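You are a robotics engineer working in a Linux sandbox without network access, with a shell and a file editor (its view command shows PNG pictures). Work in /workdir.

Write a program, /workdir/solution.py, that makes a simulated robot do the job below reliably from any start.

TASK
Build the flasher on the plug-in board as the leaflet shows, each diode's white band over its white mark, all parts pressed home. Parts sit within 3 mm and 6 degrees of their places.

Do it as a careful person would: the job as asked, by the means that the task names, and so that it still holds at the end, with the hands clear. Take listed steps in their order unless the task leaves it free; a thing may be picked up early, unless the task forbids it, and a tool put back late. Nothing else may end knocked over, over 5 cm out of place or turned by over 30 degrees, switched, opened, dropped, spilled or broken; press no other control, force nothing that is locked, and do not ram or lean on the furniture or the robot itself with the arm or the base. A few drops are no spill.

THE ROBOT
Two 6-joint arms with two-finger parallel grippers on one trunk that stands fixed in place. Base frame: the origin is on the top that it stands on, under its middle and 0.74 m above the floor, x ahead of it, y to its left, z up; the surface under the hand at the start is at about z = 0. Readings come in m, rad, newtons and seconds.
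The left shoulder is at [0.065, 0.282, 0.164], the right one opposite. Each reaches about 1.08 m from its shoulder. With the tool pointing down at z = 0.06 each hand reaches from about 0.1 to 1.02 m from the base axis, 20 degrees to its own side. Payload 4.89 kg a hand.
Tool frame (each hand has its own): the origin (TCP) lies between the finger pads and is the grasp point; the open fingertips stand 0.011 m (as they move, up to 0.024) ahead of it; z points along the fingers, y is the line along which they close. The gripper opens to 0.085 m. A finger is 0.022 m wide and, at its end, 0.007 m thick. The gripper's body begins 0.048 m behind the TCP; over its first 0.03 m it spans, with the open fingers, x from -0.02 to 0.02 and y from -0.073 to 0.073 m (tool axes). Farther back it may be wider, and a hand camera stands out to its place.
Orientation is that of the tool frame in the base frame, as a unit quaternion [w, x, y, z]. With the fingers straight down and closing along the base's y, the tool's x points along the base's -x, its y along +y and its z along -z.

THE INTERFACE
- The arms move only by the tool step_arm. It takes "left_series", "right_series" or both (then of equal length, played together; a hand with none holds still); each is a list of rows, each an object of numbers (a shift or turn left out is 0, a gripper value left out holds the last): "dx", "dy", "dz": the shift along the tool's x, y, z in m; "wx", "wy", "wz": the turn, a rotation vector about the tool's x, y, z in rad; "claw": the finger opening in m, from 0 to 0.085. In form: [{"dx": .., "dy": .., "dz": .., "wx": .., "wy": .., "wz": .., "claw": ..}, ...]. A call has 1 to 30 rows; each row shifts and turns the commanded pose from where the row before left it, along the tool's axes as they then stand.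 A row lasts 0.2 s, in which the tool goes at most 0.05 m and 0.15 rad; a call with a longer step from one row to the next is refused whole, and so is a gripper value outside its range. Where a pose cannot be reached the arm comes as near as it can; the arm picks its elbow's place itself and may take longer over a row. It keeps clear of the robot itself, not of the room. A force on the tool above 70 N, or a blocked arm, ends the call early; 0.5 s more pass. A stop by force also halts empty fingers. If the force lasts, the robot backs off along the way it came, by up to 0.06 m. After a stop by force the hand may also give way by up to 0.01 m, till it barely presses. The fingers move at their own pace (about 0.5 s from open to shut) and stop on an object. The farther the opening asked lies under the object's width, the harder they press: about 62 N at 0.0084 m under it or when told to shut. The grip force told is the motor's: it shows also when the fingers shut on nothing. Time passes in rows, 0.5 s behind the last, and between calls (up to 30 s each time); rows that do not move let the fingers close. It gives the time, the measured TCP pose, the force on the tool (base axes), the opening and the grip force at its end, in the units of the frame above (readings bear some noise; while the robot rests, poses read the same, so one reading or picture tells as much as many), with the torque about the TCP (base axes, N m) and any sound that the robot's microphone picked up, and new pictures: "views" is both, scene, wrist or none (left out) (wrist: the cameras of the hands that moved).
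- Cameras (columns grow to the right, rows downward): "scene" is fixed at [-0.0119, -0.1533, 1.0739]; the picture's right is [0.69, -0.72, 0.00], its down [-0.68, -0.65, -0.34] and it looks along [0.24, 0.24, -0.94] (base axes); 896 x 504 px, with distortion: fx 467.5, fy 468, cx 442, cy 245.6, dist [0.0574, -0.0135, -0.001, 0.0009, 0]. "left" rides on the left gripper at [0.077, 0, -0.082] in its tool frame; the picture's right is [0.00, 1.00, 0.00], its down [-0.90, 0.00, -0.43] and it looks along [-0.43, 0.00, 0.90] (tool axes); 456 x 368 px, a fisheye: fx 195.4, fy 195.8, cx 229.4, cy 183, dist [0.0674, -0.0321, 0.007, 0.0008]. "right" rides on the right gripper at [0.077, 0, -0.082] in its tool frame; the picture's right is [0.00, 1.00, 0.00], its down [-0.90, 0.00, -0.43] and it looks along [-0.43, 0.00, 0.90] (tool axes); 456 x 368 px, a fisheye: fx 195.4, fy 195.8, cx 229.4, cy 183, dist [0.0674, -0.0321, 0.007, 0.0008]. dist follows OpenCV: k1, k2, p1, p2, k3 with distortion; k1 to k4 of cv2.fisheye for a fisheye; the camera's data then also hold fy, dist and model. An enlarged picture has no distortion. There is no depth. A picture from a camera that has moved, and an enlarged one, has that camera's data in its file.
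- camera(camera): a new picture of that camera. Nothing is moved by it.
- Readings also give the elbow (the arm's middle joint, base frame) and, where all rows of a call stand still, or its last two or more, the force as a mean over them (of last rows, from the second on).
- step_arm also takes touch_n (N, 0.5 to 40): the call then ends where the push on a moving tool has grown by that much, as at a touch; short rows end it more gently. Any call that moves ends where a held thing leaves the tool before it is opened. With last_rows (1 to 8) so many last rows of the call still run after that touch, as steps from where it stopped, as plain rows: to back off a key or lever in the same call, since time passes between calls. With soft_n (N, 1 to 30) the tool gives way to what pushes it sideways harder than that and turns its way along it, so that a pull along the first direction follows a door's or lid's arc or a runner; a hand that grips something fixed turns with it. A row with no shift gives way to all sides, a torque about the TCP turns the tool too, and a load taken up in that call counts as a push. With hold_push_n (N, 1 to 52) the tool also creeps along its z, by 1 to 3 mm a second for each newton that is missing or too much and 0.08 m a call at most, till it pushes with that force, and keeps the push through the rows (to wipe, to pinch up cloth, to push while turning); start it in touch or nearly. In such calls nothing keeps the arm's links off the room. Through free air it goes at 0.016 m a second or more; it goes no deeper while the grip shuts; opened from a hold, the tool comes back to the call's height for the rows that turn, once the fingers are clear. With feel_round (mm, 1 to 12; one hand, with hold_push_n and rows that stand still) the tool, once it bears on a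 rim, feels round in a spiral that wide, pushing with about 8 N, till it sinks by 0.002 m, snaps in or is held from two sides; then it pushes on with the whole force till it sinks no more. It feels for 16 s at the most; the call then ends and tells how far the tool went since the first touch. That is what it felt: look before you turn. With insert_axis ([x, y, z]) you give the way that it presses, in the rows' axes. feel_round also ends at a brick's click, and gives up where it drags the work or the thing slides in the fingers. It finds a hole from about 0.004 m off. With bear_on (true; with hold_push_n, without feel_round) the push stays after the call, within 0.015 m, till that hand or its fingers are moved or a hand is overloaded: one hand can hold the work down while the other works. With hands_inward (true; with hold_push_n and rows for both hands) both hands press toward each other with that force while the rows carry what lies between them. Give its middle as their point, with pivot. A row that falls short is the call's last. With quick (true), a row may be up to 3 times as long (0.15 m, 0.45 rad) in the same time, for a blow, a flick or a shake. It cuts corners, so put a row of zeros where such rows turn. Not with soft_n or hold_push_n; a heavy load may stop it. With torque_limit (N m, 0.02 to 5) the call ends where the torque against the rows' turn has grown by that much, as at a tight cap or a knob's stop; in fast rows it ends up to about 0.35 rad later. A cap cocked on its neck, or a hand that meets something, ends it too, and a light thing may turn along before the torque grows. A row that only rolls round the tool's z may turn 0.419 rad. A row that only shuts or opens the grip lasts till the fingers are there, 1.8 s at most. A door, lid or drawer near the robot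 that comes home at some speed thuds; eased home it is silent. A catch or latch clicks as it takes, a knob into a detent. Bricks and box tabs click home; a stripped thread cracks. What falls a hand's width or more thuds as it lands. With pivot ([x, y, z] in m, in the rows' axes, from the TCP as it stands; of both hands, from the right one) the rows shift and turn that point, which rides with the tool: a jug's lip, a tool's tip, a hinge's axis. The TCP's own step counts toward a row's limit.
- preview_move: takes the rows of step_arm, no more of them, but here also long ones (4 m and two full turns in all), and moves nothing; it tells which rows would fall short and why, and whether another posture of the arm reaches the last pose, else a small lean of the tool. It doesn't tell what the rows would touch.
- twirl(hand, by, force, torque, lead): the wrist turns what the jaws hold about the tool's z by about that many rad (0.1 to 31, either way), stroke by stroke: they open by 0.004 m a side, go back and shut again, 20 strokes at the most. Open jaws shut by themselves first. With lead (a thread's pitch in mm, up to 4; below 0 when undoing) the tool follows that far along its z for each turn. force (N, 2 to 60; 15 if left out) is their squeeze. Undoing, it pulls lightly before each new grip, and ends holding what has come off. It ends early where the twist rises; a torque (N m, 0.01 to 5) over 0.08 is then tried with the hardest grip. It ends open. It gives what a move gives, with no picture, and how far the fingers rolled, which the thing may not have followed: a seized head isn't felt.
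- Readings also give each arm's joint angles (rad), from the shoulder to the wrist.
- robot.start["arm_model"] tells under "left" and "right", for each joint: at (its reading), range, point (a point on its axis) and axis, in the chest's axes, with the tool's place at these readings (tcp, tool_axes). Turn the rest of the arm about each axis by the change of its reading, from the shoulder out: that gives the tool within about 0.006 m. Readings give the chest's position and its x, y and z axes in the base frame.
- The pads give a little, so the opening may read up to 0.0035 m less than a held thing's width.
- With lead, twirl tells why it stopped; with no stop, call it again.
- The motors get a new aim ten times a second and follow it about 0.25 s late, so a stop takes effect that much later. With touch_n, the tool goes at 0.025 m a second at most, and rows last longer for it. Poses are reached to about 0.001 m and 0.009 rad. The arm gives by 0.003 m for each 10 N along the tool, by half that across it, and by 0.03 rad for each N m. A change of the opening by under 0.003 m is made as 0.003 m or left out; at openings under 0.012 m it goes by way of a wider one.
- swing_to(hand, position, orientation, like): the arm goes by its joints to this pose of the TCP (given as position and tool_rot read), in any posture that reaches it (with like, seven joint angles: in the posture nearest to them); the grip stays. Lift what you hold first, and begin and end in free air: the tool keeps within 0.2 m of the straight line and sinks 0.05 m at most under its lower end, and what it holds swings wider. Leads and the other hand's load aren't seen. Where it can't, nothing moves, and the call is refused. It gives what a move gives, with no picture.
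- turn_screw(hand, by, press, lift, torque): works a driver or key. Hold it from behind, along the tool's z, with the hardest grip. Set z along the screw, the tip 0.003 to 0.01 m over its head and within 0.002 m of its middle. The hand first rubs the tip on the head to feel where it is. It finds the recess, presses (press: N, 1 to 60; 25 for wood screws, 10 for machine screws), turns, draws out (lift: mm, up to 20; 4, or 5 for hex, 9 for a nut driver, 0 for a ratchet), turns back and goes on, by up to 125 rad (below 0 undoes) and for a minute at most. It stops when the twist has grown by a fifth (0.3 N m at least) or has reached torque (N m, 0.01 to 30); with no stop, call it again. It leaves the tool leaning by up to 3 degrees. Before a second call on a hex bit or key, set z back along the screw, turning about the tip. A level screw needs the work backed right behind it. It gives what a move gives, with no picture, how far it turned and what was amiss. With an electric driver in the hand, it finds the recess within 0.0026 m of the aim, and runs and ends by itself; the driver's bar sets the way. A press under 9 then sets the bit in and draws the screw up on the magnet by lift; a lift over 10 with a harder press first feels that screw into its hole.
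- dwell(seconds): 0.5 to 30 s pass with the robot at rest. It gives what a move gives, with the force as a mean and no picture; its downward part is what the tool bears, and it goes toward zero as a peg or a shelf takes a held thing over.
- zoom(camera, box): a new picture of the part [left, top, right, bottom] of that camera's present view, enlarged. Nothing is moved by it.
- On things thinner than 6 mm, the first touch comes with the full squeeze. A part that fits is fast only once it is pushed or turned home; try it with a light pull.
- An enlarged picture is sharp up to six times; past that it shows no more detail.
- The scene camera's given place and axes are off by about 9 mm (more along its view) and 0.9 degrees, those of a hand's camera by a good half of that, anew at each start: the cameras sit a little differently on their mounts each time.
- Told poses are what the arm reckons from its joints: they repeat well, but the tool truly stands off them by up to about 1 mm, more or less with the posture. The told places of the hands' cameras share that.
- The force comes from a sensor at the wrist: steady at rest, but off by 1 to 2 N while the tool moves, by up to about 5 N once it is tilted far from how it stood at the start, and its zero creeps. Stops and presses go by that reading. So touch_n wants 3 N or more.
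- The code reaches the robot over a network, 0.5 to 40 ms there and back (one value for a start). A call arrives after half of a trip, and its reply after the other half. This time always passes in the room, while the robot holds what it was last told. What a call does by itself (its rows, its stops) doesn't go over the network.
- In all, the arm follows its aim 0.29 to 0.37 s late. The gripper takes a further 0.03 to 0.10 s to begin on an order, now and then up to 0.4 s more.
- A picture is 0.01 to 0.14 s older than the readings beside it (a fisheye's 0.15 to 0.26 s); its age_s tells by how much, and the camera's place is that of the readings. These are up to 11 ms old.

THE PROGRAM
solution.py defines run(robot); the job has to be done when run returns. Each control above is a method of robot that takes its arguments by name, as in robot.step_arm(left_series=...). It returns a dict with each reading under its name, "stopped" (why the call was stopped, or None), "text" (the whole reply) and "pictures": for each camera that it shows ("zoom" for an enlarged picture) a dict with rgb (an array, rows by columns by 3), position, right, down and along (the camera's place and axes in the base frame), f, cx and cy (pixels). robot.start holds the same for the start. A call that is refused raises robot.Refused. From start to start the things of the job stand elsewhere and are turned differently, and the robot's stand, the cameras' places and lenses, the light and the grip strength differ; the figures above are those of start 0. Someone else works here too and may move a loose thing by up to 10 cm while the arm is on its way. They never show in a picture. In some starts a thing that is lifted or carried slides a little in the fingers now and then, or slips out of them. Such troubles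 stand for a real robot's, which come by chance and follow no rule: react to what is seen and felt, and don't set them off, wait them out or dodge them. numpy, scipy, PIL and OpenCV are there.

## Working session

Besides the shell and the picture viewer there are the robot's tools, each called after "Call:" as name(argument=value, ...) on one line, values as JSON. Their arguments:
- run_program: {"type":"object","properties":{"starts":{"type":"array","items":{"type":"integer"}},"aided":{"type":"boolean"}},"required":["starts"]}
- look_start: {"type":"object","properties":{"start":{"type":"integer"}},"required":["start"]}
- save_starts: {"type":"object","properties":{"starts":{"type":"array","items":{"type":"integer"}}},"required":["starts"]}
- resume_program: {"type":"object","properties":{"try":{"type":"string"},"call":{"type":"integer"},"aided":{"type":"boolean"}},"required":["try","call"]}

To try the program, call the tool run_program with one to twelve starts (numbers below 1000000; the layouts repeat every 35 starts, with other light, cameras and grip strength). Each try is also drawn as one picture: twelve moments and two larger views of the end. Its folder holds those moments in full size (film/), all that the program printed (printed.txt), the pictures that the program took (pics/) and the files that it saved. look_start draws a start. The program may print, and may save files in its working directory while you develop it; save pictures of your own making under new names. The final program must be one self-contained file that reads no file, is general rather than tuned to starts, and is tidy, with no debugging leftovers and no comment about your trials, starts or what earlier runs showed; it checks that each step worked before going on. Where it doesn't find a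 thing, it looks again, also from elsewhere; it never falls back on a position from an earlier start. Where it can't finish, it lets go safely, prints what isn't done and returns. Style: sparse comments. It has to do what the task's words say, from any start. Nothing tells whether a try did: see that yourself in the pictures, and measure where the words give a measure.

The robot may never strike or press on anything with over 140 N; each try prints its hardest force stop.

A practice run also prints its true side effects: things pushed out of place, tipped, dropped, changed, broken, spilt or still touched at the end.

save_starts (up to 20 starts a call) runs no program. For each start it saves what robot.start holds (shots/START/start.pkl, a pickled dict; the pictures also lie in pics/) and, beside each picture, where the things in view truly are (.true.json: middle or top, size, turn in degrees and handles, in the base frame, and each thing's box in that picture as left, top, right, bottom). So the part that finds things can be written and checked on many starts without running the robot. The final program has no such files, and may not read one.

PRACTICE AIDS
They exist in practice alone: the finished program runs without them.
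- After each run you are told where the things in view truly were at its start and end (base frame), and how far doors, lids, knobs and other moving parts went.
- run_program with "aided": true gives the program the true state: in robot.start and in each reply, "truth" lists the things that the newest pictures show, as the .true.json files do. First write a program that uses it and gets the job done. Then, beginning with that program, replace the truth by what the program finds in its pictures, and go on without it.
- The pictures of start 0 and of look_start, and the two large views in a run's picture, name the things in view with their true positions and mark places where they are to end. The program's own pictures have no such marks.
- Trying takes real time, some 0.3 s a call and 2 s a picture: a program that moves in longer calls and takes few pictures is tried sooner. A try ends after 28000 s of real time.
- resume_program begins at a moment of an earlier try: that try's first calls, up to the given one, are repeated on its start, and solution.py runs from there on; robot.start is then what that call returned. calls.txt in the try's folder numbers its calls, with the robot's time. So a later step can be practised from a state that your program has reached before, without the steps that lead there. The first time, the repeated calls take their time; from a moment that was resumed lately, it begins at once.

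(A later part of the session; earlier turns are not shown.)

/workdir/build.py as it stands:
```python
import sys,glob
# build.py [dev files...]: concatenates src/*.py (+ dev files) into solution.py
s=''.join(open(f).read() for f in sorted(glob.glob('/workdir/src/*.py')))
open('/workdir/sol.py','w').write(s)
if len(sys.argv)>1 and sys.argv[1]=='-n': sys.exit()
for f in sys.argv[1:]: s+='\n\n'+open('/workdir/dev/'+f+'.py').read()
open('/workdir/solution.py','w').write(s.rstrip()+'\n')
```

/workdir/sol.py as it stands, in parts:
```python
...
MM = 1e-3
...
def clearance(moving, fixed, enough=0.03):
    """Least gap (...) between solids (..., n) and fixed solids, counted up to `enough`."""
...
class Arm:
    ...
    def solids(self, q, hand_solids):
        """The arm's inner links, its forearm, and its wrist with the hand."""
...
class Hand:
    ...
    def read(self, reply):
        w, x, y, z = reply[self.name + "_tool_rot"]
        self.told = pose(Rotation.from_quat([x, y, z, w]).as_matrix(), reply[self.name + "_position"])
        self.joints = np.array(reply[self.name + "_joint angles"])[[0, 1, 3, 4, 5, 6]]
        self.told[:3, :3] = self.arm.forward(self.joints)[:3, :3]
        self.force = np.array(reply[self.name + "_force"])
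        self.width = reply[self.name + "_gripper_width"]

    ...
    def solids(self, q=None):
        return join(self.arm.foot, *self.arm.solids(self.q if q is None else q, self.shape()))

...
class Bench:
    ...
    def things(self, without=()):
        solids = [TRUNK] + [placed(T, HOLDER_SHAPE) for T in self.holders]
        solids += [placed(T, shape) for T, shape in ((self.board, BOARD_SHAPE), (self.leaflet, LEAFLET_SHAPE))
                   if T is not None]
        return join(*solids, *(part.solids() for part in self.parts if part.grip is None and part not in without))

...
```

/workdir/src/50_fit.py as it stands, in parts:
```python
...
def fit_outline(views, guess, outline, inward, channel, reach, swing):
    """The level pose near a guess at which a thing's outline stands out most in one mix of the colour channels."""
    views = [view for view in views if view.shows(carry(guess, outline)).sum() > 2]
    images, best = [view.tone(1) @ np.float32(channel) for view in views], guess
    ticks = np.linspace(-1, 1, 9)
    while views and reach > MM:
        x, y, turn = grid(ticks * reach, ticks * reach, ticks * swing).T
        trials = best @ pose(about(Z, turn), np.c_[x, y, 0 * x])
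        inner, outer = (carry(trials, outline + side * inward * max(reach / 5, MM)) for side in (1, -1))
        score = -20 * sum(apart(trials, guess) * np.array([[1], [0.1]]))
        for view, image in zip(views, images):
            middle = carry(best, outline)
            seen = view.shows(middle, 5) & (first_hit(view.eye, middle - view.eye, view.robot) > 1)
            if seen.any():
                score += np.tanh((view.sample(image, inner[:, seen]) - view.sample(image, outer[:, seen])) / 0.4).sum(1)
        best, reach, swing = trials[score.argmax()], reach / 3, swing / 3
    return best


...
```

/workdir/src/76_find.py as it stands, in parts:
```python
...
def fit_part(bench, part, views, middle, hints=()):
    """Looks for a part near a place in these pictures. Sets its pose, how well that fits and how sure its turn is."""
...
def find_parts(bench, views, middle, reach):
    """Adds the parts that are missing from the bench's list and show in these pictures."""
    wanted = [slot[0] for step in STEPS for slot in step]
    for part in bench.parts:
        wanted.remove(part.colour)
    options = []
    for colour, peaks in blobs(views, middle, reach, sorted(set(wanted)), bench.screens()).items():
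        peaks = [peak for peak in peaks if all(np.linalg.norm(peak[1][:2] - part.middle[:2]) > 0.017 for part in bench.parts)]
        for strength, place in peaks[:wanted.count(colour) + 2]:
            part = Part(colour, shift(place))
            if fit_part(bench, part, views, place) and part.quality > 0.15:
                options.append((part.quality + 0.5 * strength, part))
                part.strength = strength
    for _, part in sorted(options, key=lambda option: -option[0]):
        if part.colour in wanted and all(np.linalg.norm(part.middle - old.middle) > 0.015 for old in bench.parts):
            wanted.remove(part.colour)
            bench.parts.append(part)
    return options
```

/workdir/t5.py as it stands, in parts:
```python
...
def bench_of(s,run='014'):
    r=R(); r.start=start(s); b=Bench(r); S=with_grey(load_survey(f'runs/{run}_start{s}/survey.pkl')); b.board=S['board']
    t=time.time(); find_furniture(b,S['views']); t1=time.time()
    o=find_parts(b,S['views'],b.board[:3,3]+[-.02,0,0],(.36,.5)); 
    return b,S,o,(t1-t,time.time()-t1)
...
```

View /workdir/v/a.png

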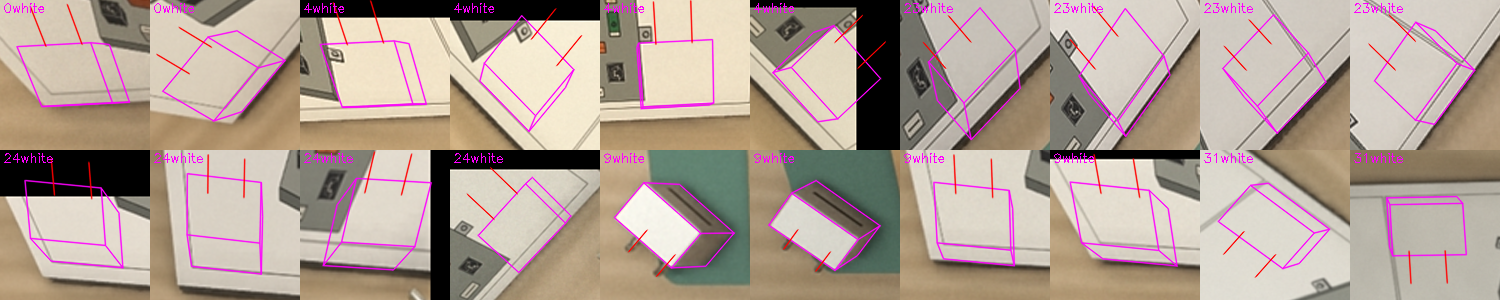

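```bash
cd /workdir && python3 - <<'E'
s=open('src/76_find.py').read()
s=s.replace('''            if fit_part(bench, part, views, place) and part.quality > 0.15:
''','''            if (fit_part(bench, part, views, place) and part.quality > 0.15
                    and clearance(part.solids()[:1], bench.things(bench.parts)) > -4 * MM):
''')
open('src/76_find.py','w').write(s)
s=open('src/50_fit.py').read()
s=s.replace("reach / 3, swing / 3","reach / 2, swing / 1.8")
open('src/50_fit.py','w').write(s)
E
python3 build.py -n; python3 t5.py 13 0 22 | sed 's/np.float64//g' | cut -c1-150
grep -v "^$" runs/010_start28/log.txt | cut -c1-170 | sed -n 1,200p | grep -n -i -E "press|push|snap|ins|down" | head -24
```

```text
13 13 [ 1.3 10.4] [([-0.5, -0.5], (-0.1)), ([-0.7, -0.8], (-0.1))] leaf [94.  1.] 0.2
   med [0.5 0.4 0.1 0. ] min [ 0.36 -0.02  0.41] rej [('beige', [0.19, 0.01], 0.18)]
0 13 [1.2 9.5] [([-0.3, 0.3], (-0.0)), ([-0.4, 0.6], (-0.0))] leaf [94.  0.] -0.4
   beige 6 [-0.6  0.5 -0.6] 0 0 q 0.61 s 0.36 lead 5
   med [0.6 0.5 0.1 0. ] min [0.28 0.05 0.31] rej []
22 13 [1.1 8.4] [] leaf [95.  1.] -0.4
   white 5 [-2.4 -0.7  0.2] 96 90 q 0.4 s 0.37 lead 16
   med [0.9 0.7 0.1 0. ] min [ 0.24 -0.03  0.24] rej []
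76:STEP down [0.2341, -0.0092, 0.0664] [-1.1, 2.0, 4.6] [0.21, 0.02, 0.04] 0.018  []
83:STEP dn [0.2342, -0.0091, 0.056] [-1.6, 0.3, 14.9] [0.08, 0.19, 0.06] 0.018  ['heard: snap']
```

```bash
cd /workdir && grep -v "^$" runs/010_start28/log.txt | cut -c1-130 | sed -n '72,90p'; grep -n "touch_n\|'dn'\|\"dn\"" runs/010_start28/solution.py | cut -c1-200 | tail
```

```text
go right 15 t 34.0 real 2.9 err [-0.4  0.1  0.3] [ 0.003 -0.006  0.003] None [0.864, 0.031, 0.0, 2.196, 2.232, 1.569, -0.703] [0.1
go right 1 t 34.9 real 1.0 err [-0.2  0.1  0. ] [0.003 0.003 0.003] None [0.867, 0.103, 0.0, 2.238, 2.339, 1.574, -0.7] [-0.3, 0.3
shot right None (368, 456, 3) 195.4 229.4 183.0 real 0.6
shot right [168, 152, 288, 272] (456, 456, 3) 680.8 233.4 114.7 real 0.3
STEP down [0.2341, -0.0092, 0.0664] [-1.1, 2.0, 4.6] [0.21, 0.02, 0.04] 0.018  []
STEP dn [0.234, -0.0093, 0.0643] [-1.1, 2.3, 6.1] [0.16, -0.03, 0.04] 0.018  []
STEP dn [0.2341, -0.0091, 0.0622] [-1.1, 1.9, 6.9] [0.22, 0.0, 0.06] 0.018  []
STEP dn [0.2341, -0.0093, 0.0614] [-1.3, 1.2, 9.6] [0.18, 0.01, 0.06] 0.018  []
STEP dn [0.234, -0.0093, 0.0606] [-1.8, 0.9, 12.6] [0.13, 0.03, 0.06] 0.018  []
STEP dn [0.2342, -0.0093, 0.0599] [-2.4, 0.4, 15.5] [0.1, 0.03, 0.07] 0.018  []
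STEP dn [0.2339, -0.0092, 0.0578] [-1.4, 0.9, 15.1] [0.07, 0.16, 0.06] 0.018  []
STEP dn [0.2342, -0.0091, 0.056] [-1.6, 0.3, 14.9] [0.08, 0.19, 0.06] 0.018  ['heard: snap']
STEP dn [0.2342, -0.009, 0.0559] [-1.9, -0.1, 18.7] [-0.01, 0.24, 0.06] 0.018  []
STEP dn [0.2342, -0.0089, 0.0558] [-3.4, -0.9, 24.8] [-0.13, 0.23, 0.03] 0.018  []
STEP dn [0.2342, -0.0088, 0.0558] [-4.4, -1.2, 30.2] [-0.28, 0.23, 0.04] 0.018  []
STEP dn [0.2342, -0.0087, 0.0557] [-5.4, -3.1, 35.9] [-0.28, 0.26, 0.03] 0.018  []
STEP dn [0.2342, -0.0087, 0.0557] [-6.3, -4.4, 41.3] [-0.29, 0.28, 0.04] 0.018  []
STEP dn [0.2342, -0.0087, 0.0557] [-7.2, -5.4, 46.5] [-0.3, 0.29, 0.03] 0.018  []
shot right None (368, 456, 3) 195.4 229.4 183.0 real 0.5
73:    b.go('left',mk([c[0],c[1],0.0245],R),touch_n=6)
79:    b.go('right',mk(P-RB[:,2]*0.0178,RB),touch_n=6)
90:        st('right','dn',[dict(dz=0.002)]); 
97:    b.go('right',mk([0.302,-0.175,0.035],R),touch_n=5,ds=0.004); print('POS',b.r['right_position'],b.r['right_force'])
109:    b.go('left',mk(c+[0,0,0.1],R),claw=0.056); b.go('left',mk([c[0],c[1],0.0245],R),touch_n=6); claw(b,'left',0.0)
```

```bash
cd /workdir && ls && wc -l src/*.py && cat src/10_head.py src/20_geom.py
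```

```text
ba.py
ba2.py
base.py
build.py
dev
dv.py
g.py
kin.py
m.py
mont.py
pics
runs
sh.py
shots
sol.py
solution.py
src
start0
t1.py
t2.py
t3.py
t4.py
t5.py
t6.py
truth.py
v
   49 src/10_head.py
  205 src/20_geom.py
  145 src/30_arm.py
  140 src/40_view.py
  319 src/50_fit.py
  139 src/60_hand.py
  131 src/70_bench.py
   96 src/75_survey.py
   39 src/76_find.py
 1263 total
"""Builds the flasher: one hand picks each part up, the other takes it by its top and plugs it in."""
import itertools

import cv2
import numpy as np
from scipy.optimize import least_squares
from scipy.spatial.transform import Rotation

MM = 1e-3
HANDS = ("left", "right")
OTHER = {"left": "right", "right": "left"}
X, Y, Z = np.eye(3)
RNG = np.random.default_rng(0)

# The board's frame: origin in the middle of its top, x toward the +9 V rail, y to the left.
BOARD_SIZE = np.array([230, 280, 22]) * MM
HOLDER_SIZE = np.array([236, 118, 20]) * MM
LEAFLET_SIZE = np.array([2, 420, 297]) * MM
LEAFLET_LEAN = np.radians(27)

# The leaflet's steps: colour, place on the board (mm) and the turn of the part's long axis (degrees).
STEPS = [
    [("white", -46, 0, 90), ("white", -96, 48, 90), ("white", -96, -48, 90)],
    [("black", -62, 107.5, 0), ("black", -62, -92.5, 0)],
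    [("orange", -18, 62, 90), ("orange", -18, -62, 90)],
    [("green", 18, -100, 0), ("red", 18, 100, 0)],
    [("blue", 68, 35, 0), ("blue", 68, -35, 0)],
    [("beige", 68, 100, 0), ("beige", 68, -100, 0)],
]
NAMES = {"white": "link plug", "black": "transistor", "orange": "capacitor", "green": "green diode",
         "red": "red diode", "blue": "blue resistor", "beige": "beige resistor"}
DIODES = ("green", "red")

# A part's frame: origin in the middle of its body, x along it, pins toward -z, a diode's band toward -x.
PIN_LENGTH, PIN_RADIUS = 16 * MM, 2 * MM


def half_size(colour):
    return np.array([17, 15, 12.5] if colour == "black" else [19, 9, 12.5]) * MM


def pin_places(colour):
    return np.array([(-11, -7.5), (11, -7.5), (0, 7.5)] if colour == "black" else [(-9.5, 0), (9.5, 0)]) * MM


class Setback(Exception):
    """A step that did not work and may be tried again."""


# ---------------------------------------------------------------- poses and solids

def pose(turn=np.eye(3), place=np.zeros(3)):
    turn, place = np.asarray(turn, float), np.asarray(place, float)
    T = np.zeros(np.broadcast_shapes(turn.shape[:-2], place.shape[:-1]) + (4, 4))
    T[..., :3, :3], T[..., :3, 3], T[..., 3, 3] = turn, place, 1
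    return T


def shift(place):
    return pose(place=place)


def rotation(vector):
    vector = np.array(vector, float)
    return Rotation.from_rotvec(vector.reshape(-1, 3)).as_matrix().reshape(vector.shape[:-1] + (3, 3))


def about(axis, angle):
    return rotation(np.asarray(angle, float)[..., None] * axis)


def rotvec(turn):
    return Rotation.from_matrix(np.array(turn).reshape(-1, 3, 3)).as_rotvec().reshape(turn.shape[:-2] + (3,))


def nudge(six):
    return pose(rotation(six[..., 3:]), six[..., :3])


def inverse(T):
    back = np.swapaxes(T[..., :3, :3], -1, -2)
    return pose(back, -(back @ T[..., :3, 3:])[..., 0])


def carry(T, points):
    """Points (n, 3) moved by poses (..., 4, 4)."""
    return points @ np.swapaxes(T[..., :3, :3], -1, -2) + T[..., None, :3, 3]


def unit(v):
    return v / np.maximum(np.linalg.norm(v, axis=-1, keepdims=True), 1e-12)


def axes_from(z, x):
    z, x = np.broadcast_arrays(unit(np.asarray(z, float)), np.asarray(x, float))
    y = unit(np.cross(z, x))
    return np.stack([np.cross(y, z), y, z], -1)


def apart(A, B):
    """Distance and angle between poses."""
    trace = (A[..., :3, :3] * B[..., :3, :3]).sum((-1, -2))
    return np.linalg.norm(A[..., :3, 3] - B[..., :3, 3], axis=-1), np.arccos(np.clip((trace - 1) / 2, -1, 1))


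def between(A, B, share):
    share = np.asarray(share, float)[..., None]
    turn = A[:3, :3] @ rotation(share * rotvec(A[:3, :3].T @ B[:3, :3]))
    return pose(turn, A[:3, 3] + share * (B[:3, 3] - A[:3, 3]))


def grid(*ranges):
    return np.stack(np.meshgrid(*ranges, indexing="ij"), -1).reshape(-1, len(ranges))


# A solid is a rounded box, held as one row: middle (3), axes (9), half size (3), radius of the rounding.

def box(low, high):
    low, high = np.minimum(low, high), np.maximum(low, high)
    return np.r_[(low + high) / 2, np.eye(3).ravel(), (high - low) / 2, 0][None]


def box_mm(x, y, z):
    return box(*np.array([x, y, z]).T * MM)


def balls(start, end, radius, count):
    share = np.linspace(0, 1, count)[:, None]
    middles = np.asarray(start, float)[..., None, :] * (1 - share) + np.asarray(end, float)[..., None, :] * share
    rest = np.broadcast_to(np.r_[np.eye(3).ravel(), 0, 0, 0, radius], middles.shape[:-1] + (13,))
    return np.concatenate([middles, rest], -1)


def join(*groups):
    lead = np.broadcast_shapes(*(g.shape[:-2] for g in groups))
    return np.concatenate([np.broadcast_to(g, lead + g.shape[-2:]) for g in groups], -2)


def placed(T, solids):
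    turned = T[..., None, :3, :3] @ solids[:, 3:12].reshape(-1, 3, 3)
    lead = turned.shape[:-2]
    return np.concatenate([carry(T, solids[:, :3]), turned.reshape(lead + (9,)),
                           np.broadcast_to(solids[:, 12:], lead + (4,))], -1)


def point_gaps(points, solids):
    """Distances (..., k) from points to the surfaces of k solids."""
    axes = solids[:, 3:12].reshape(-1, 3, 3)
    local = points @ axes.transpose(1, 0, 2).reshape(3, -1) - np.einsum("ki,kij->kj", solids[:, :3], axes).ravel()
    out = np.abs(local.reshape(points.shape[:-1] + (-1, 3))) - solids[:, 12:15]
    inside = np.minimum(np.maximum(np.maximum(out[..., 0], out[..., 1]), out[..., 2]), 0)
    np.maximum(out, 0, out=out)
    return np.sqrt(np.einsum("...i,...i", out, out)) + inside - solids[:, 15]


def box_gaps(a, b):
    """Lower bound of the distance between paired solids, by separating axes."""
    A, B = a[:, 3:12].reshape(-1, 3, 3), b[:, 3:12].reshape(-1, 3, 3)
    R = A.transpose(0, 2, 1) @ B
    t = np.einsum("nij,ni->nj", A, b[:, :3] - a[:, :3])
    own, other = np.broadcast_to(np.eye(3), R.shape), R.transpose(0, 2, 1)
    crossed = np.cross(own[:, :, None], other[:, None, :]).reshape(-1, 9, 3)
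    corner = t - np.clip(t, -a[:, 12:15], a[:, 12:15])
    axes = np.concatenate([own, other, crossed, corner[:, None]], 1)
    length = np.linalg.norm(axes, axis=-1)
    gap = np.abs(axes @ t[..., None]) - np.abs(axes) @ a[:, 12:15, None] - np.abs(axes @ R) @ b[:, 12:15, None]
    return np.where(length > 1e-6, gap[..., 0] / np.maximum(length, 1e-6), -1).max(1) - a[:, 15] - b[:, 15]


def clearance(moving, fixed, enough=0.03):
    """Least gap (...) between solids (..., n) and fixed solids, counted up to `enough`."""
    lead, moving = moving.shape[:-2], moving.reshape((-1,) + moving.shape[-2:])
    least = np.full(len(moving), float(enough))
    if not len(moving) or not len(fixed):
        return least.reshape(lead)
    reach = np.linalg.norm(moving[..., 12:15], axis=-1) + moving[..., 15]
    middle = moving[..., :3].mean(0)
    spread = (np.linalg.norm(moving[..., :3] - middle, axis=-1) + reach).max(0)
    near = point_gaps(middle, fixed) - spread[:, None] < enough
    if near.any():
        rows = near.any(1)
        moving, reach, fixed = moving[:, rows], reach[:, rows], fixed[near.any(0)]
        gaps = point_gaps(moving[..., :3], fixed) - reach[..., None]
        i, j, k = np.nonzero((gaps < enough) & moving[..., 12:15].any(-1)[..., None])
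        gaps[i, j, k] = np.maximum(gaps[i, j, k], box_gaps(moving[i, j], fixed[k]))
        least = np.minimum(least, gaps.min((1, 2)))
    return least.reshape(lead)


def first_hit(eye, rays, solids):
    """How far along each ray (in its own length) the first solid lies."""
    hit = np.full(rays.shape[:-1], np.inf, np.float32)
    ways = unit(rays.reshape(-1, 3))
    middle, toward = unit(ways.mean(0)), solids[:, :3] - eye
    size = (np.linalg.norm(solids[:, 12:15], axis=1) + solids[:, 15]) / np.linalg.norm(toward, axis=1)
    cone = np.arccos(min((ways @ middle).min(), 1)) + np.where(size < 1, np.arcsin(np.minimum(size, 1)), np.pi)
    for solid in solids[np.arccos(np.clip(unit(toward) @ middle, -1, 1)) <= cone]:
        to = solid[:3] - eye
        if solid[15]:
            length, along = (rays * rays).sum(-1), rays @ to
            inside = along ** 2 - length * (to @ to - solid[15] ** 2)
            t = np.where(inside > 0, (along - np.sqrt(np.abs(inside))) / length, np.inf)
        else:
            axes = solid[3:12].reshape(3, 3)
            slope = 1 / (rays @ axes + 1e-12)
            mid, wide = (to @ axes) * slope, solid[12:15] * np.abs(slope)
            low, high = mid - wide, mid + wide
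            t = np.maximum(np.maximum(low[..., 0], low[..., 1]), low[..., 2])
            t[t > np.minimum(np.minimum(high[..., 0], high[..., 1]), high[..., 2])] = np.inf
        hit = np.where((t > 0) & (t < hit), t, hit)
    return hit


def part_solids(colour):
    half = half_size(colour)
    solids = [box(-half, half)]
    for x, y in pin_places(colour):
        solids.append(box([x - PIN_RADIUS, y - PIN_RADIUS, -half[2] - PIN_LENGTH],
                          [x + PIN_RADIUS, y + PIN_RADIUS, -half[2]]))
    return join(*solids)


def fingertip(opening):
    """How far the fingertips stand ahead of the TCP."""
    return float(np.interp(opening / MM, [0, 18, 38, 55, 70, 85], [24, 23.8, 22, 19.5, 16, 11])) * MM


def finger_solids(opening):
    tip, y = fingertip(opening) / MM, opening / MM / 2
    return join(*(box_mm((-wide, wide), (side * inner, side * outer), (back, front)) for side in (-1, 1)
                  for wide, inner, outer, back, front in ((11, y, y + 7, tip - 38, tip),
                                                          (7.5, y + 7, y + 13.5, tip - 38, tip - 6),
                                                          (14, y, y + 30, -50, tip - 38))))


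def gripper_solids(opening):
    return join(finger_solids(opening),
                box_mm((-20, 20), (-70, 70), (-105, -43)),
                box_mm((-55, -30), (-16, 16), (-124, -85)),
                box_mm((30, 100), (-15, 15), (-132, -84)),
                balls(-0.125 * Z, -0.265 * Z, 0.043, 6))


def column(x, y, radius, height):
    slab = box([-radius, -0.415 * radius, 0], [radius, 0.415 * radius, height])
    return placed(pose(about(Z, np.arange(4) * np.pi / 4), [x, y, 0]), slab)[:, 0]


TRUNK = join(column(0, 0, 0.051, 0.072),
             box_mm((-120, 74), (-26, 26), (72, 98)),
             box_mm((-120, -50), (-34, 34), (72, 118)),
             balls([-0.002, 0, 0.1], [-0.19, 0, 0.9], 0.022, 30))
```

```bash
cd /workdir && cat src/30_arm.py src/40_view.py
```

```text
# ---------------------------------------------------------------- arms

class Arm:
    """Kinematics and shape of one arm, measured off the told arm model."""

    def __init__(self, start, hand):
        model, joints = start["arm_model"][hand], [0, 1, 3, 4, 5, 6]
        points = np.array(model["point"])[joints] + start["chest position"]
        axes = np.array(model["axis"])[joints]
        self.side = 1.0 if hand == "left" else -1.0
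        self.limits = np.array(model["range"])[joints]
        self.base = points[0]
        self.upper, self.fore = (np.linalg.norm(np.cross(points[k + 1] - points[k], axes[1])) for k in (1, 2))
        self.offsets = (points[1:5] - points[0]) @ axes[1]
        self.wrist = np.linalg.norm(np.cross(points[5] - points[4], axes[5]))
        self.tool = abs((np.array(model["tcp"]) + start["chest position"] - points[4]) @ axes[5])
        self.allowed = np.c_[np.maximum(self.limits[:, 0] + 0.06, [-3, -3, 0.25, -3, 0.3, -4]),
                             np.minimum(self.limits[:, 1] - 0.06, [3, 3, 3, 5, 2.6, 4])]
        self.foot = join(column(*self.base[:2], 0.076, 0.025), column(*self.base[:2], 0.064, 0.235))

    def skeleton(self, q):
        q = np.asarray(q, float)[..., None]
        yaw, bend = -self.side * q[..., 0, :], q[..., 1, :] + q[..., 2, :]
        pitch = bend - q[..., 3, :]
        out, across = np.cos(yaw) * X + np.sin(yaw) * Y, np.cos(yaw) * Y - np.sin(yaw) * X
        elbow = self.base + self.upper * (np.sin(q[..., 1, :]) * out + np.cos(q[..., 1, :]) * Z)
        wrist = elbow + self.fore * (np.sin(bend) * out + np.cos(bend) * Z)
        link, under = np.cos(pitch) * out - np.sin(pitch) * Z, -np.sin(pitch) * out - np.cos(pitch) * Z
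        z = np.sin(q[..., 4, :]) * under - self.side * np.cos(q[..., 4, :]) * across
        x = self.side * np.sin(q[..., 5, :]) * np.cross(z, link) - np.cos(q[..., 5, :]) * link
        place = wrist + self.offsets[3] * across + self.wrist * link + self.tool * z
        return pose(np.stack([x, np.cross(z, x), z], -1), place), across, elbow, wrist, link

    def forward(self, q):
        return self.skeleton(q)[0]

    def solve(self, T, strict=True):
        """Joint angles for tool poses; nan where there are none."""
        x, z = T[..., :3, 0], T[..., :3, 2]
        d = T[..., :3, 3] - self.tool * z - self.base
        with np.errstate(invalid="ignore"):
            radius = np.hypot(d[..., 0], d[..., 1])
            yaw = np.arctan2(d[..., 1], d[..., 0]) - np.arcsin(self.offsets[3] / radius)
            cos, sin = np.cos(yaw), np.sin(yaw)
            q5 = np.arccos(np.clip(self.side * (z[..., 0] * sin - z[..., 1] * cos), -1, 1))
            pitch = np.arctan2(-z[..., 0] * cos - z[..., 1] * sin, -z[..., 2])
            link = np.stack([np.cos(pitch) * cos, np.cos(pitch) * sin, -np.sin(pitch)], -1)
            out = d[..., 0] * cos + d[..., 1] * sin - self.wrist * np.cos(pitch)
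            up = d[..., 2] + self.wrist * np.sin(pitch)
            q3 = np.arccos((out ** 2 + up ** 2 - self.upper ** 2 - self.fore ** 2) / (2 * self.upper * self.fore))
            q2 = np.arctan2(out, up) - np.arctan2(self.fore * np.sin(q3), self.upper + self.fore * np.cos(q3))
            q6 = np.arctan2(self.side * (x * np.cross(z, link)).sum(-1), -(x * link).sum(-1))
            q = np.stack([-self.side * yaw, q2, q3, q2 + q3 - pitch, q5, q6], -1)
            middle = self.limits.mean(1)
            q = middle + (q - middle + np.pi) % (2 * np.pi) - np.pi
            good = np.isfinite(q).all(-1)
            if strict:
                good &= ((q > self.allowed[:, 0]) & (q < self.allowed[:, 1])).all(-1) & (radius > 0.17)
        return np.where(good[..., None], q, np.nan)

    def solids(self, q, hand_solids):
        """The arm's inner links, its forearm, and its wrist with the hand."""
        T, across, elbow, wrist, link = self.skeleton(q)
        inward = -self.side * across
        inner = join(balls(self.base + 0.08 * inward, self.base + 0.15 * inward, 0.064, 3),
                     balls(self.base + 0.138 * inward, elbow + 0.138 * inward, 0.056, 8),
                     balls(elbow + 0.15 * inward, elbow + 0.01 * inward, 0.066, 4))
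        fore = balls(elbow + 0.007 * inward, wrist + 0.007 * inward, 0.046, 9)
        outer = join(balls(wrist - 0.015 * inward, wrist + 0.134 * inward, 0.046, 5),
                     balls(wrist + 0.134 * inward - 0.02 * link, wrist + 0.134 * inward + 0.05 * link, 0.046, 3),
                     placed(T, hand_solids))
        return inner, fore, outer

    def room(self, q, hand_solids, fixed, enough=0.03):
        """Least gap of the arm to fixed solids and to itself."""
        q = np.atleast_2d(q)
        inner, fore, outer = self.solids(q, hand_solids)
        gap = np.minimum(clearance(join(inner, fore, outer), fixed, enough), clearance(outer, self.foot, enough))
        for links, own in ((inner, outer), (fore, outer[:, 8:])):
            local = np.einsum("nlok,nokj->nloj", links[:, :, None, :3] - own[:, None, :, :3],
                              own[..., 3:12].reshape(len(q), -1, 3, 3))
            gaps = np.linalg.norm(np.maximum(np.abs(local) - own[:, None, :, 12:15], 0), axis=-1)
            gap = np.minimum(gap, (gaps - links[:, :, None, 15] - own[:, None, :, 15]).min((1, 2)) + 0.004)
        return gap

    def steps(self, a, b, shift_step, turn_step):
        """Joint angles from a to b, so close together that the tool's steps keep within these bounds."""
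        T = self.forward(np.linspace(a, b, 9))
        way, turn = apart(T[:-1], T[1:])
        count = max(8 * way.max() / shift_step, 8 * turn.max() / turn_step, np.abs(b - a).max() / turn_step)
        return np.linspace(a, b, int(count) + 2)[1:]

    def route(self, start, goal, hand_solids, fixed, margin=0.012):
        """Corners of a free path in joint space, or None."""
        ends = self.room(np.array([start, goal]), hand_solids, fixed) - MM
        places = self.forward(np.array([start, goal]))[:, :3, 3]

        def free(a, b):
            q = self.steps(a, b, 0.015, 0.08)
            T = self.forward(q)
            if not np.isfinite(self.solve(T, strict=False)).all():
                return False
            wrist = T[:, :3, 3] - self.tool * T[:, :3, 2] - self.base
            away = np.linalg.norm(T[:, None, :3, 3] - places, axis=-1)
            need = np.minimum((ends + 0.25 * np.maximum(away - 0.02, 0)).min(1), margin)
            return (np.abs(self.solve(T, strict=False) - q).max() < 0.01 and np.hypot(*wrist[:, :2].T).min() > 0.155
                    and (self.room(q, hand_solids, fixed, margin + MM) >= need).all())

        if free(start, goal):
            return [start, goal]
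        trees = [[(start, None)], [(goal, None)]]
        for attempt in range(300):
            if attempt < 6:
                root = self.forward([start, goal][attempt % 2])
                aim = self.solve(shift(Z * 0.07 * (attempt // 2 + 1)) @ root)
            else:
                share = RNG.uniform(0, 1, 6)
                aim = start * share + goal * (1 - share) + RNG.normal(size=6) * min(0.25 + attempt / 150, 0.9)
                aim = np.clip(aim - [0, 0.1, 0.2, 0.3, 0, 0], *self.allowed.T)
            if not np.isfinite(aim).all() or self.room(aim, hand_solids, fixed)[0] < margin:
                continue
            linked = []
            for tree in trees:
                nearest = sorted(tree, key=lambda node: np.abs(node[0] - aim).sum())[:2]
                parent = next((node for node in nearest if free(node[0], aim)), None)
                if parent:
                    tree.append((aim, parent))
                    linked.append(tree[-1])
            if len(linked) == 2:
                path = []
                for node in (linked[0], linked[1][1]):
                    path.reverse()
                    while node:
                        path.append(node[0])
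                        node = node[1]
                k = 0
                while k < len(path) - 2:
                    if free(path[k], path[k + 2]):
                        del path[k + 1]
                    else:
                        k += 1
                return path
        return None


# ---------------------------------------------------------------- pictures

class View:
    """A pinhole picture with the pose of its camera."""

    def __init__(self, picture, camera, hand):
        self.rgb, self.camera, self.hand = picture["rgb"], camera, hand
        self.f, self.centre = picture["f"], np.array([picture["cx"], picture["cy"]])
        self.size = np.array(self.rgb.shape[1::-1])

    @property
    def eye(self):
        return self.camera[:3, 3]

    def soft(self, blur):
        return cv2.GaussianBlur(self.rgb.astype(np.float32), (0, 0), blur) + 8

    def tone(self, blur):
        """The picture's logarithm, against the grey of the board."""
        return np.log(self.soft(blur)) - self.hand.grey

    def project(self, points):
        """Pixels and depths of points."""
        local = (points - self.eye) @ self.camera[:3, :3]
        depth = np.maximum(local[..., 2], 1e-3)
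        return local[..., :2] * (self.f / depth)[..., None] + self.centre, depth

    def rays(self, pixels):
        flat = (pixels - self.centre) / self.f
        return np.concatenate([flat, np.ones_like(flat[..., :1])], -1) @ self.camera[:3, :3].T

    def on_level(self, pixels, height):
        rays = self.rays(np.asarray(pixels, float))
        return self.eye + rays * ((height - self.eye[2]) / np.minimum(rays[..., 2:], -1e-3))

    def shows(self, points, border=0):
        pixels = self.project(points)[0]
        return ((pixels >= border) & (pixels <= self.size - 1 - border)).all(-1)

    def sample(self, image, points):
        pixels = self.project(points)[0].astype(np.float32)
        return cv2.remap(image, pixels[..., 0], pixels[..., 1], cv2.INTER_LINEAR, borderMode=cv2.BORDER_REPLICATE)


def told_camera(picture):
    return pose(axes_from(picture["along"], picture["right"]), picture["position"])


def fisheye_pixels(lens, local):
    radius = np.maximum(np.hypot(local[..., 0], local[..., 1]), 1e-9)
    angle = np.arctan2(radius, local[..., 2])
    bent = angle * np.polyval(np.r_[lens["dist"][3::-1], 1], angle ** 2)
    return local[..., :2] * (bent / radius)[..., None] * [lens["f"], lens["fy"]] + [lens["cx"], lens["cy"]]


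def slot_pose(slot):
    """Pose of a part that is home, in the board's frame."""
    colour, x, y, turn = slot
    return pose(about(Z, np.radians(turn)), [x * MM, y * MM, half_size(colour)[2]])


def slot_sockets(slot):
    pins = pin_places(slot[0])
    return carry(slot_pose(slot), np.c_[pins, np.full(len(pins), -half_size(slot[0])[2])])


SOCKETS = np.concatenate([slot_sockets(slot) for step in STEPS for slot in step])


def log_grey(view):
    return np.log(cv2.cvtColor(view.rgb, cv2.COLOR_RGB2GRAY).astype(np.float32) + 20)


def spot_board(view, guess, reach, swing):
    """Rough pose of the board from its pattern of sockets, within `reach` and `swing` of a guess, or None."""
    cell, pad = 2 * MM, 70
    ticks = np.arange(-int(reach / cell) - pad, int(reach / cell) + pad + 1) * cell
    points = carry(guess, grid(ticks, ticks, [0])).reshape(len(ticks), len(ticks), 3)
    dark = cv2.morphologyEx(view.sample(log_grey(view), points), cv2.MORPH_BLACKHAT, np.ones((5, 5), np.uint8))
    spots = cv2.morphologyEx(dark, cv2.MORPH_OPEN, np.ones((2, 2), np.uint8)) * view.shows(points)
    spots = cv2.GaussianBlur(cv2.dilate(np.minimum(spots / 0.3, 1), np.ones((3, 3), np.uint8)), (0, 0), 0.8)
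    spots -= cv2.blur(spots, (15, 15))
    size, best = len(ticks) - 2 * pad, (0.3, None)
    height = view.eye[2] - guess[2, 3]
    for turn, lower in itertools.product(np.arange(-swing, swing, 0.025), np.arange(-3, 4) * 0.005):
        scale = height / (height + lower)
        cells = np.round(SOCKETS @ about(Z, turn).T * scale / cell).astype(int) + pad
        votes = sum(spots[i:i + size, j:j + size] for i, j, _ in cells) / len(cells)
        i, j = np.unravel_index(votes.argmax(), votes.shape)
        if votes[i, j] > best[0]:
            place = view.eye + (points[i + pad, j + pad] - view.eye) / scale
            best = votes[i, j], pose(guess[:3, :3] @ about(Z, turn), place)
    return best[1]


def find_sockets(view, places, search):
    """Indices and pixels of the sockets whose rims are seen within `search` of these places."""
    cell, grey = 0.25 * MM, log_grey(view)
    count = int(search / cell) + 20
    ticks = np.arange(-count, count + 1) * cell
    patch = grid(ticks, ticks, [0]).reshape(len(ticks), len(ticks), 3)
    radii = np.hypot(*np.mgrid[-20:21, -20:21]) * cell
    found, pixels = [], []
    for k in np.nonzero(view.shows(places, 10))[0]:
        rim = (radii - 2.7 * MM) / max(0.9 * MM, 1.6 * view.project(places[k])[1] / view.f)
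        template = (rim * np.exp(-rim ** 2)).astype(np.float32)
        match = cv2.matchTemplate(view.sample(grey, places[k] + patch), template, cv2.TM_CCOEFF_NORMED)
        i, j = np.unravel_index(match.argmax(), match.shape)
        if match[i, j] > 0.4 and 0 < i < len(match) - 1 and 0 < j < len(match) - 1:
            fine = [(a - c) / (2 * (a - 2 * b + c) - 1e-9) for a, b, c in (match[i - 1:i + 2, j], match[i, j - 1:j + 2])]
            found.append(k)
            pixels.append(view.project(places[k] + np.r_[np.add([i, j], fine) - len(match) // 2, 0] * cell)[0])
    return np.array(found, int), np.array(pixels).reshape(-1, 2)


def level_pose(values):
    return pose(about(Z, values[3]), values[:3])


def heading(T):
    return np.arctan2(T[1, 0], T[0, 0])


def match_board(view, board):
    """Sockets seen in a view whose camera is only roughly known, and where the board then seems to be."""
    board = spot_board(view, board, 0.03, 0.075)
    if board is None:
        return None
    values = np.r_[board[:3, 3], heading(board)]
    for search in (5 * MM, 2 * MM):
        found, pixels = find_sockets(view, carry(level_pose(values), SOCKETS), search)
        if len(found) < 10:
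            return None
        fit = least_squares(lambda v: (view.project(carry(level_pose(v), SOCKETS[found]))[0] - pixels).ravel(),
                            values, loss="cauchy", f_scale=search / MM / 3, x_scale=[MM, MM, MM, 0.01])
        values = fit.x
    good = np.abs(fit.fun).reshape(-1, 2).max(1) < 1.5
    return (found[good], pixels[good], level_pose(values)) if good.sum() >= 12 else None
```

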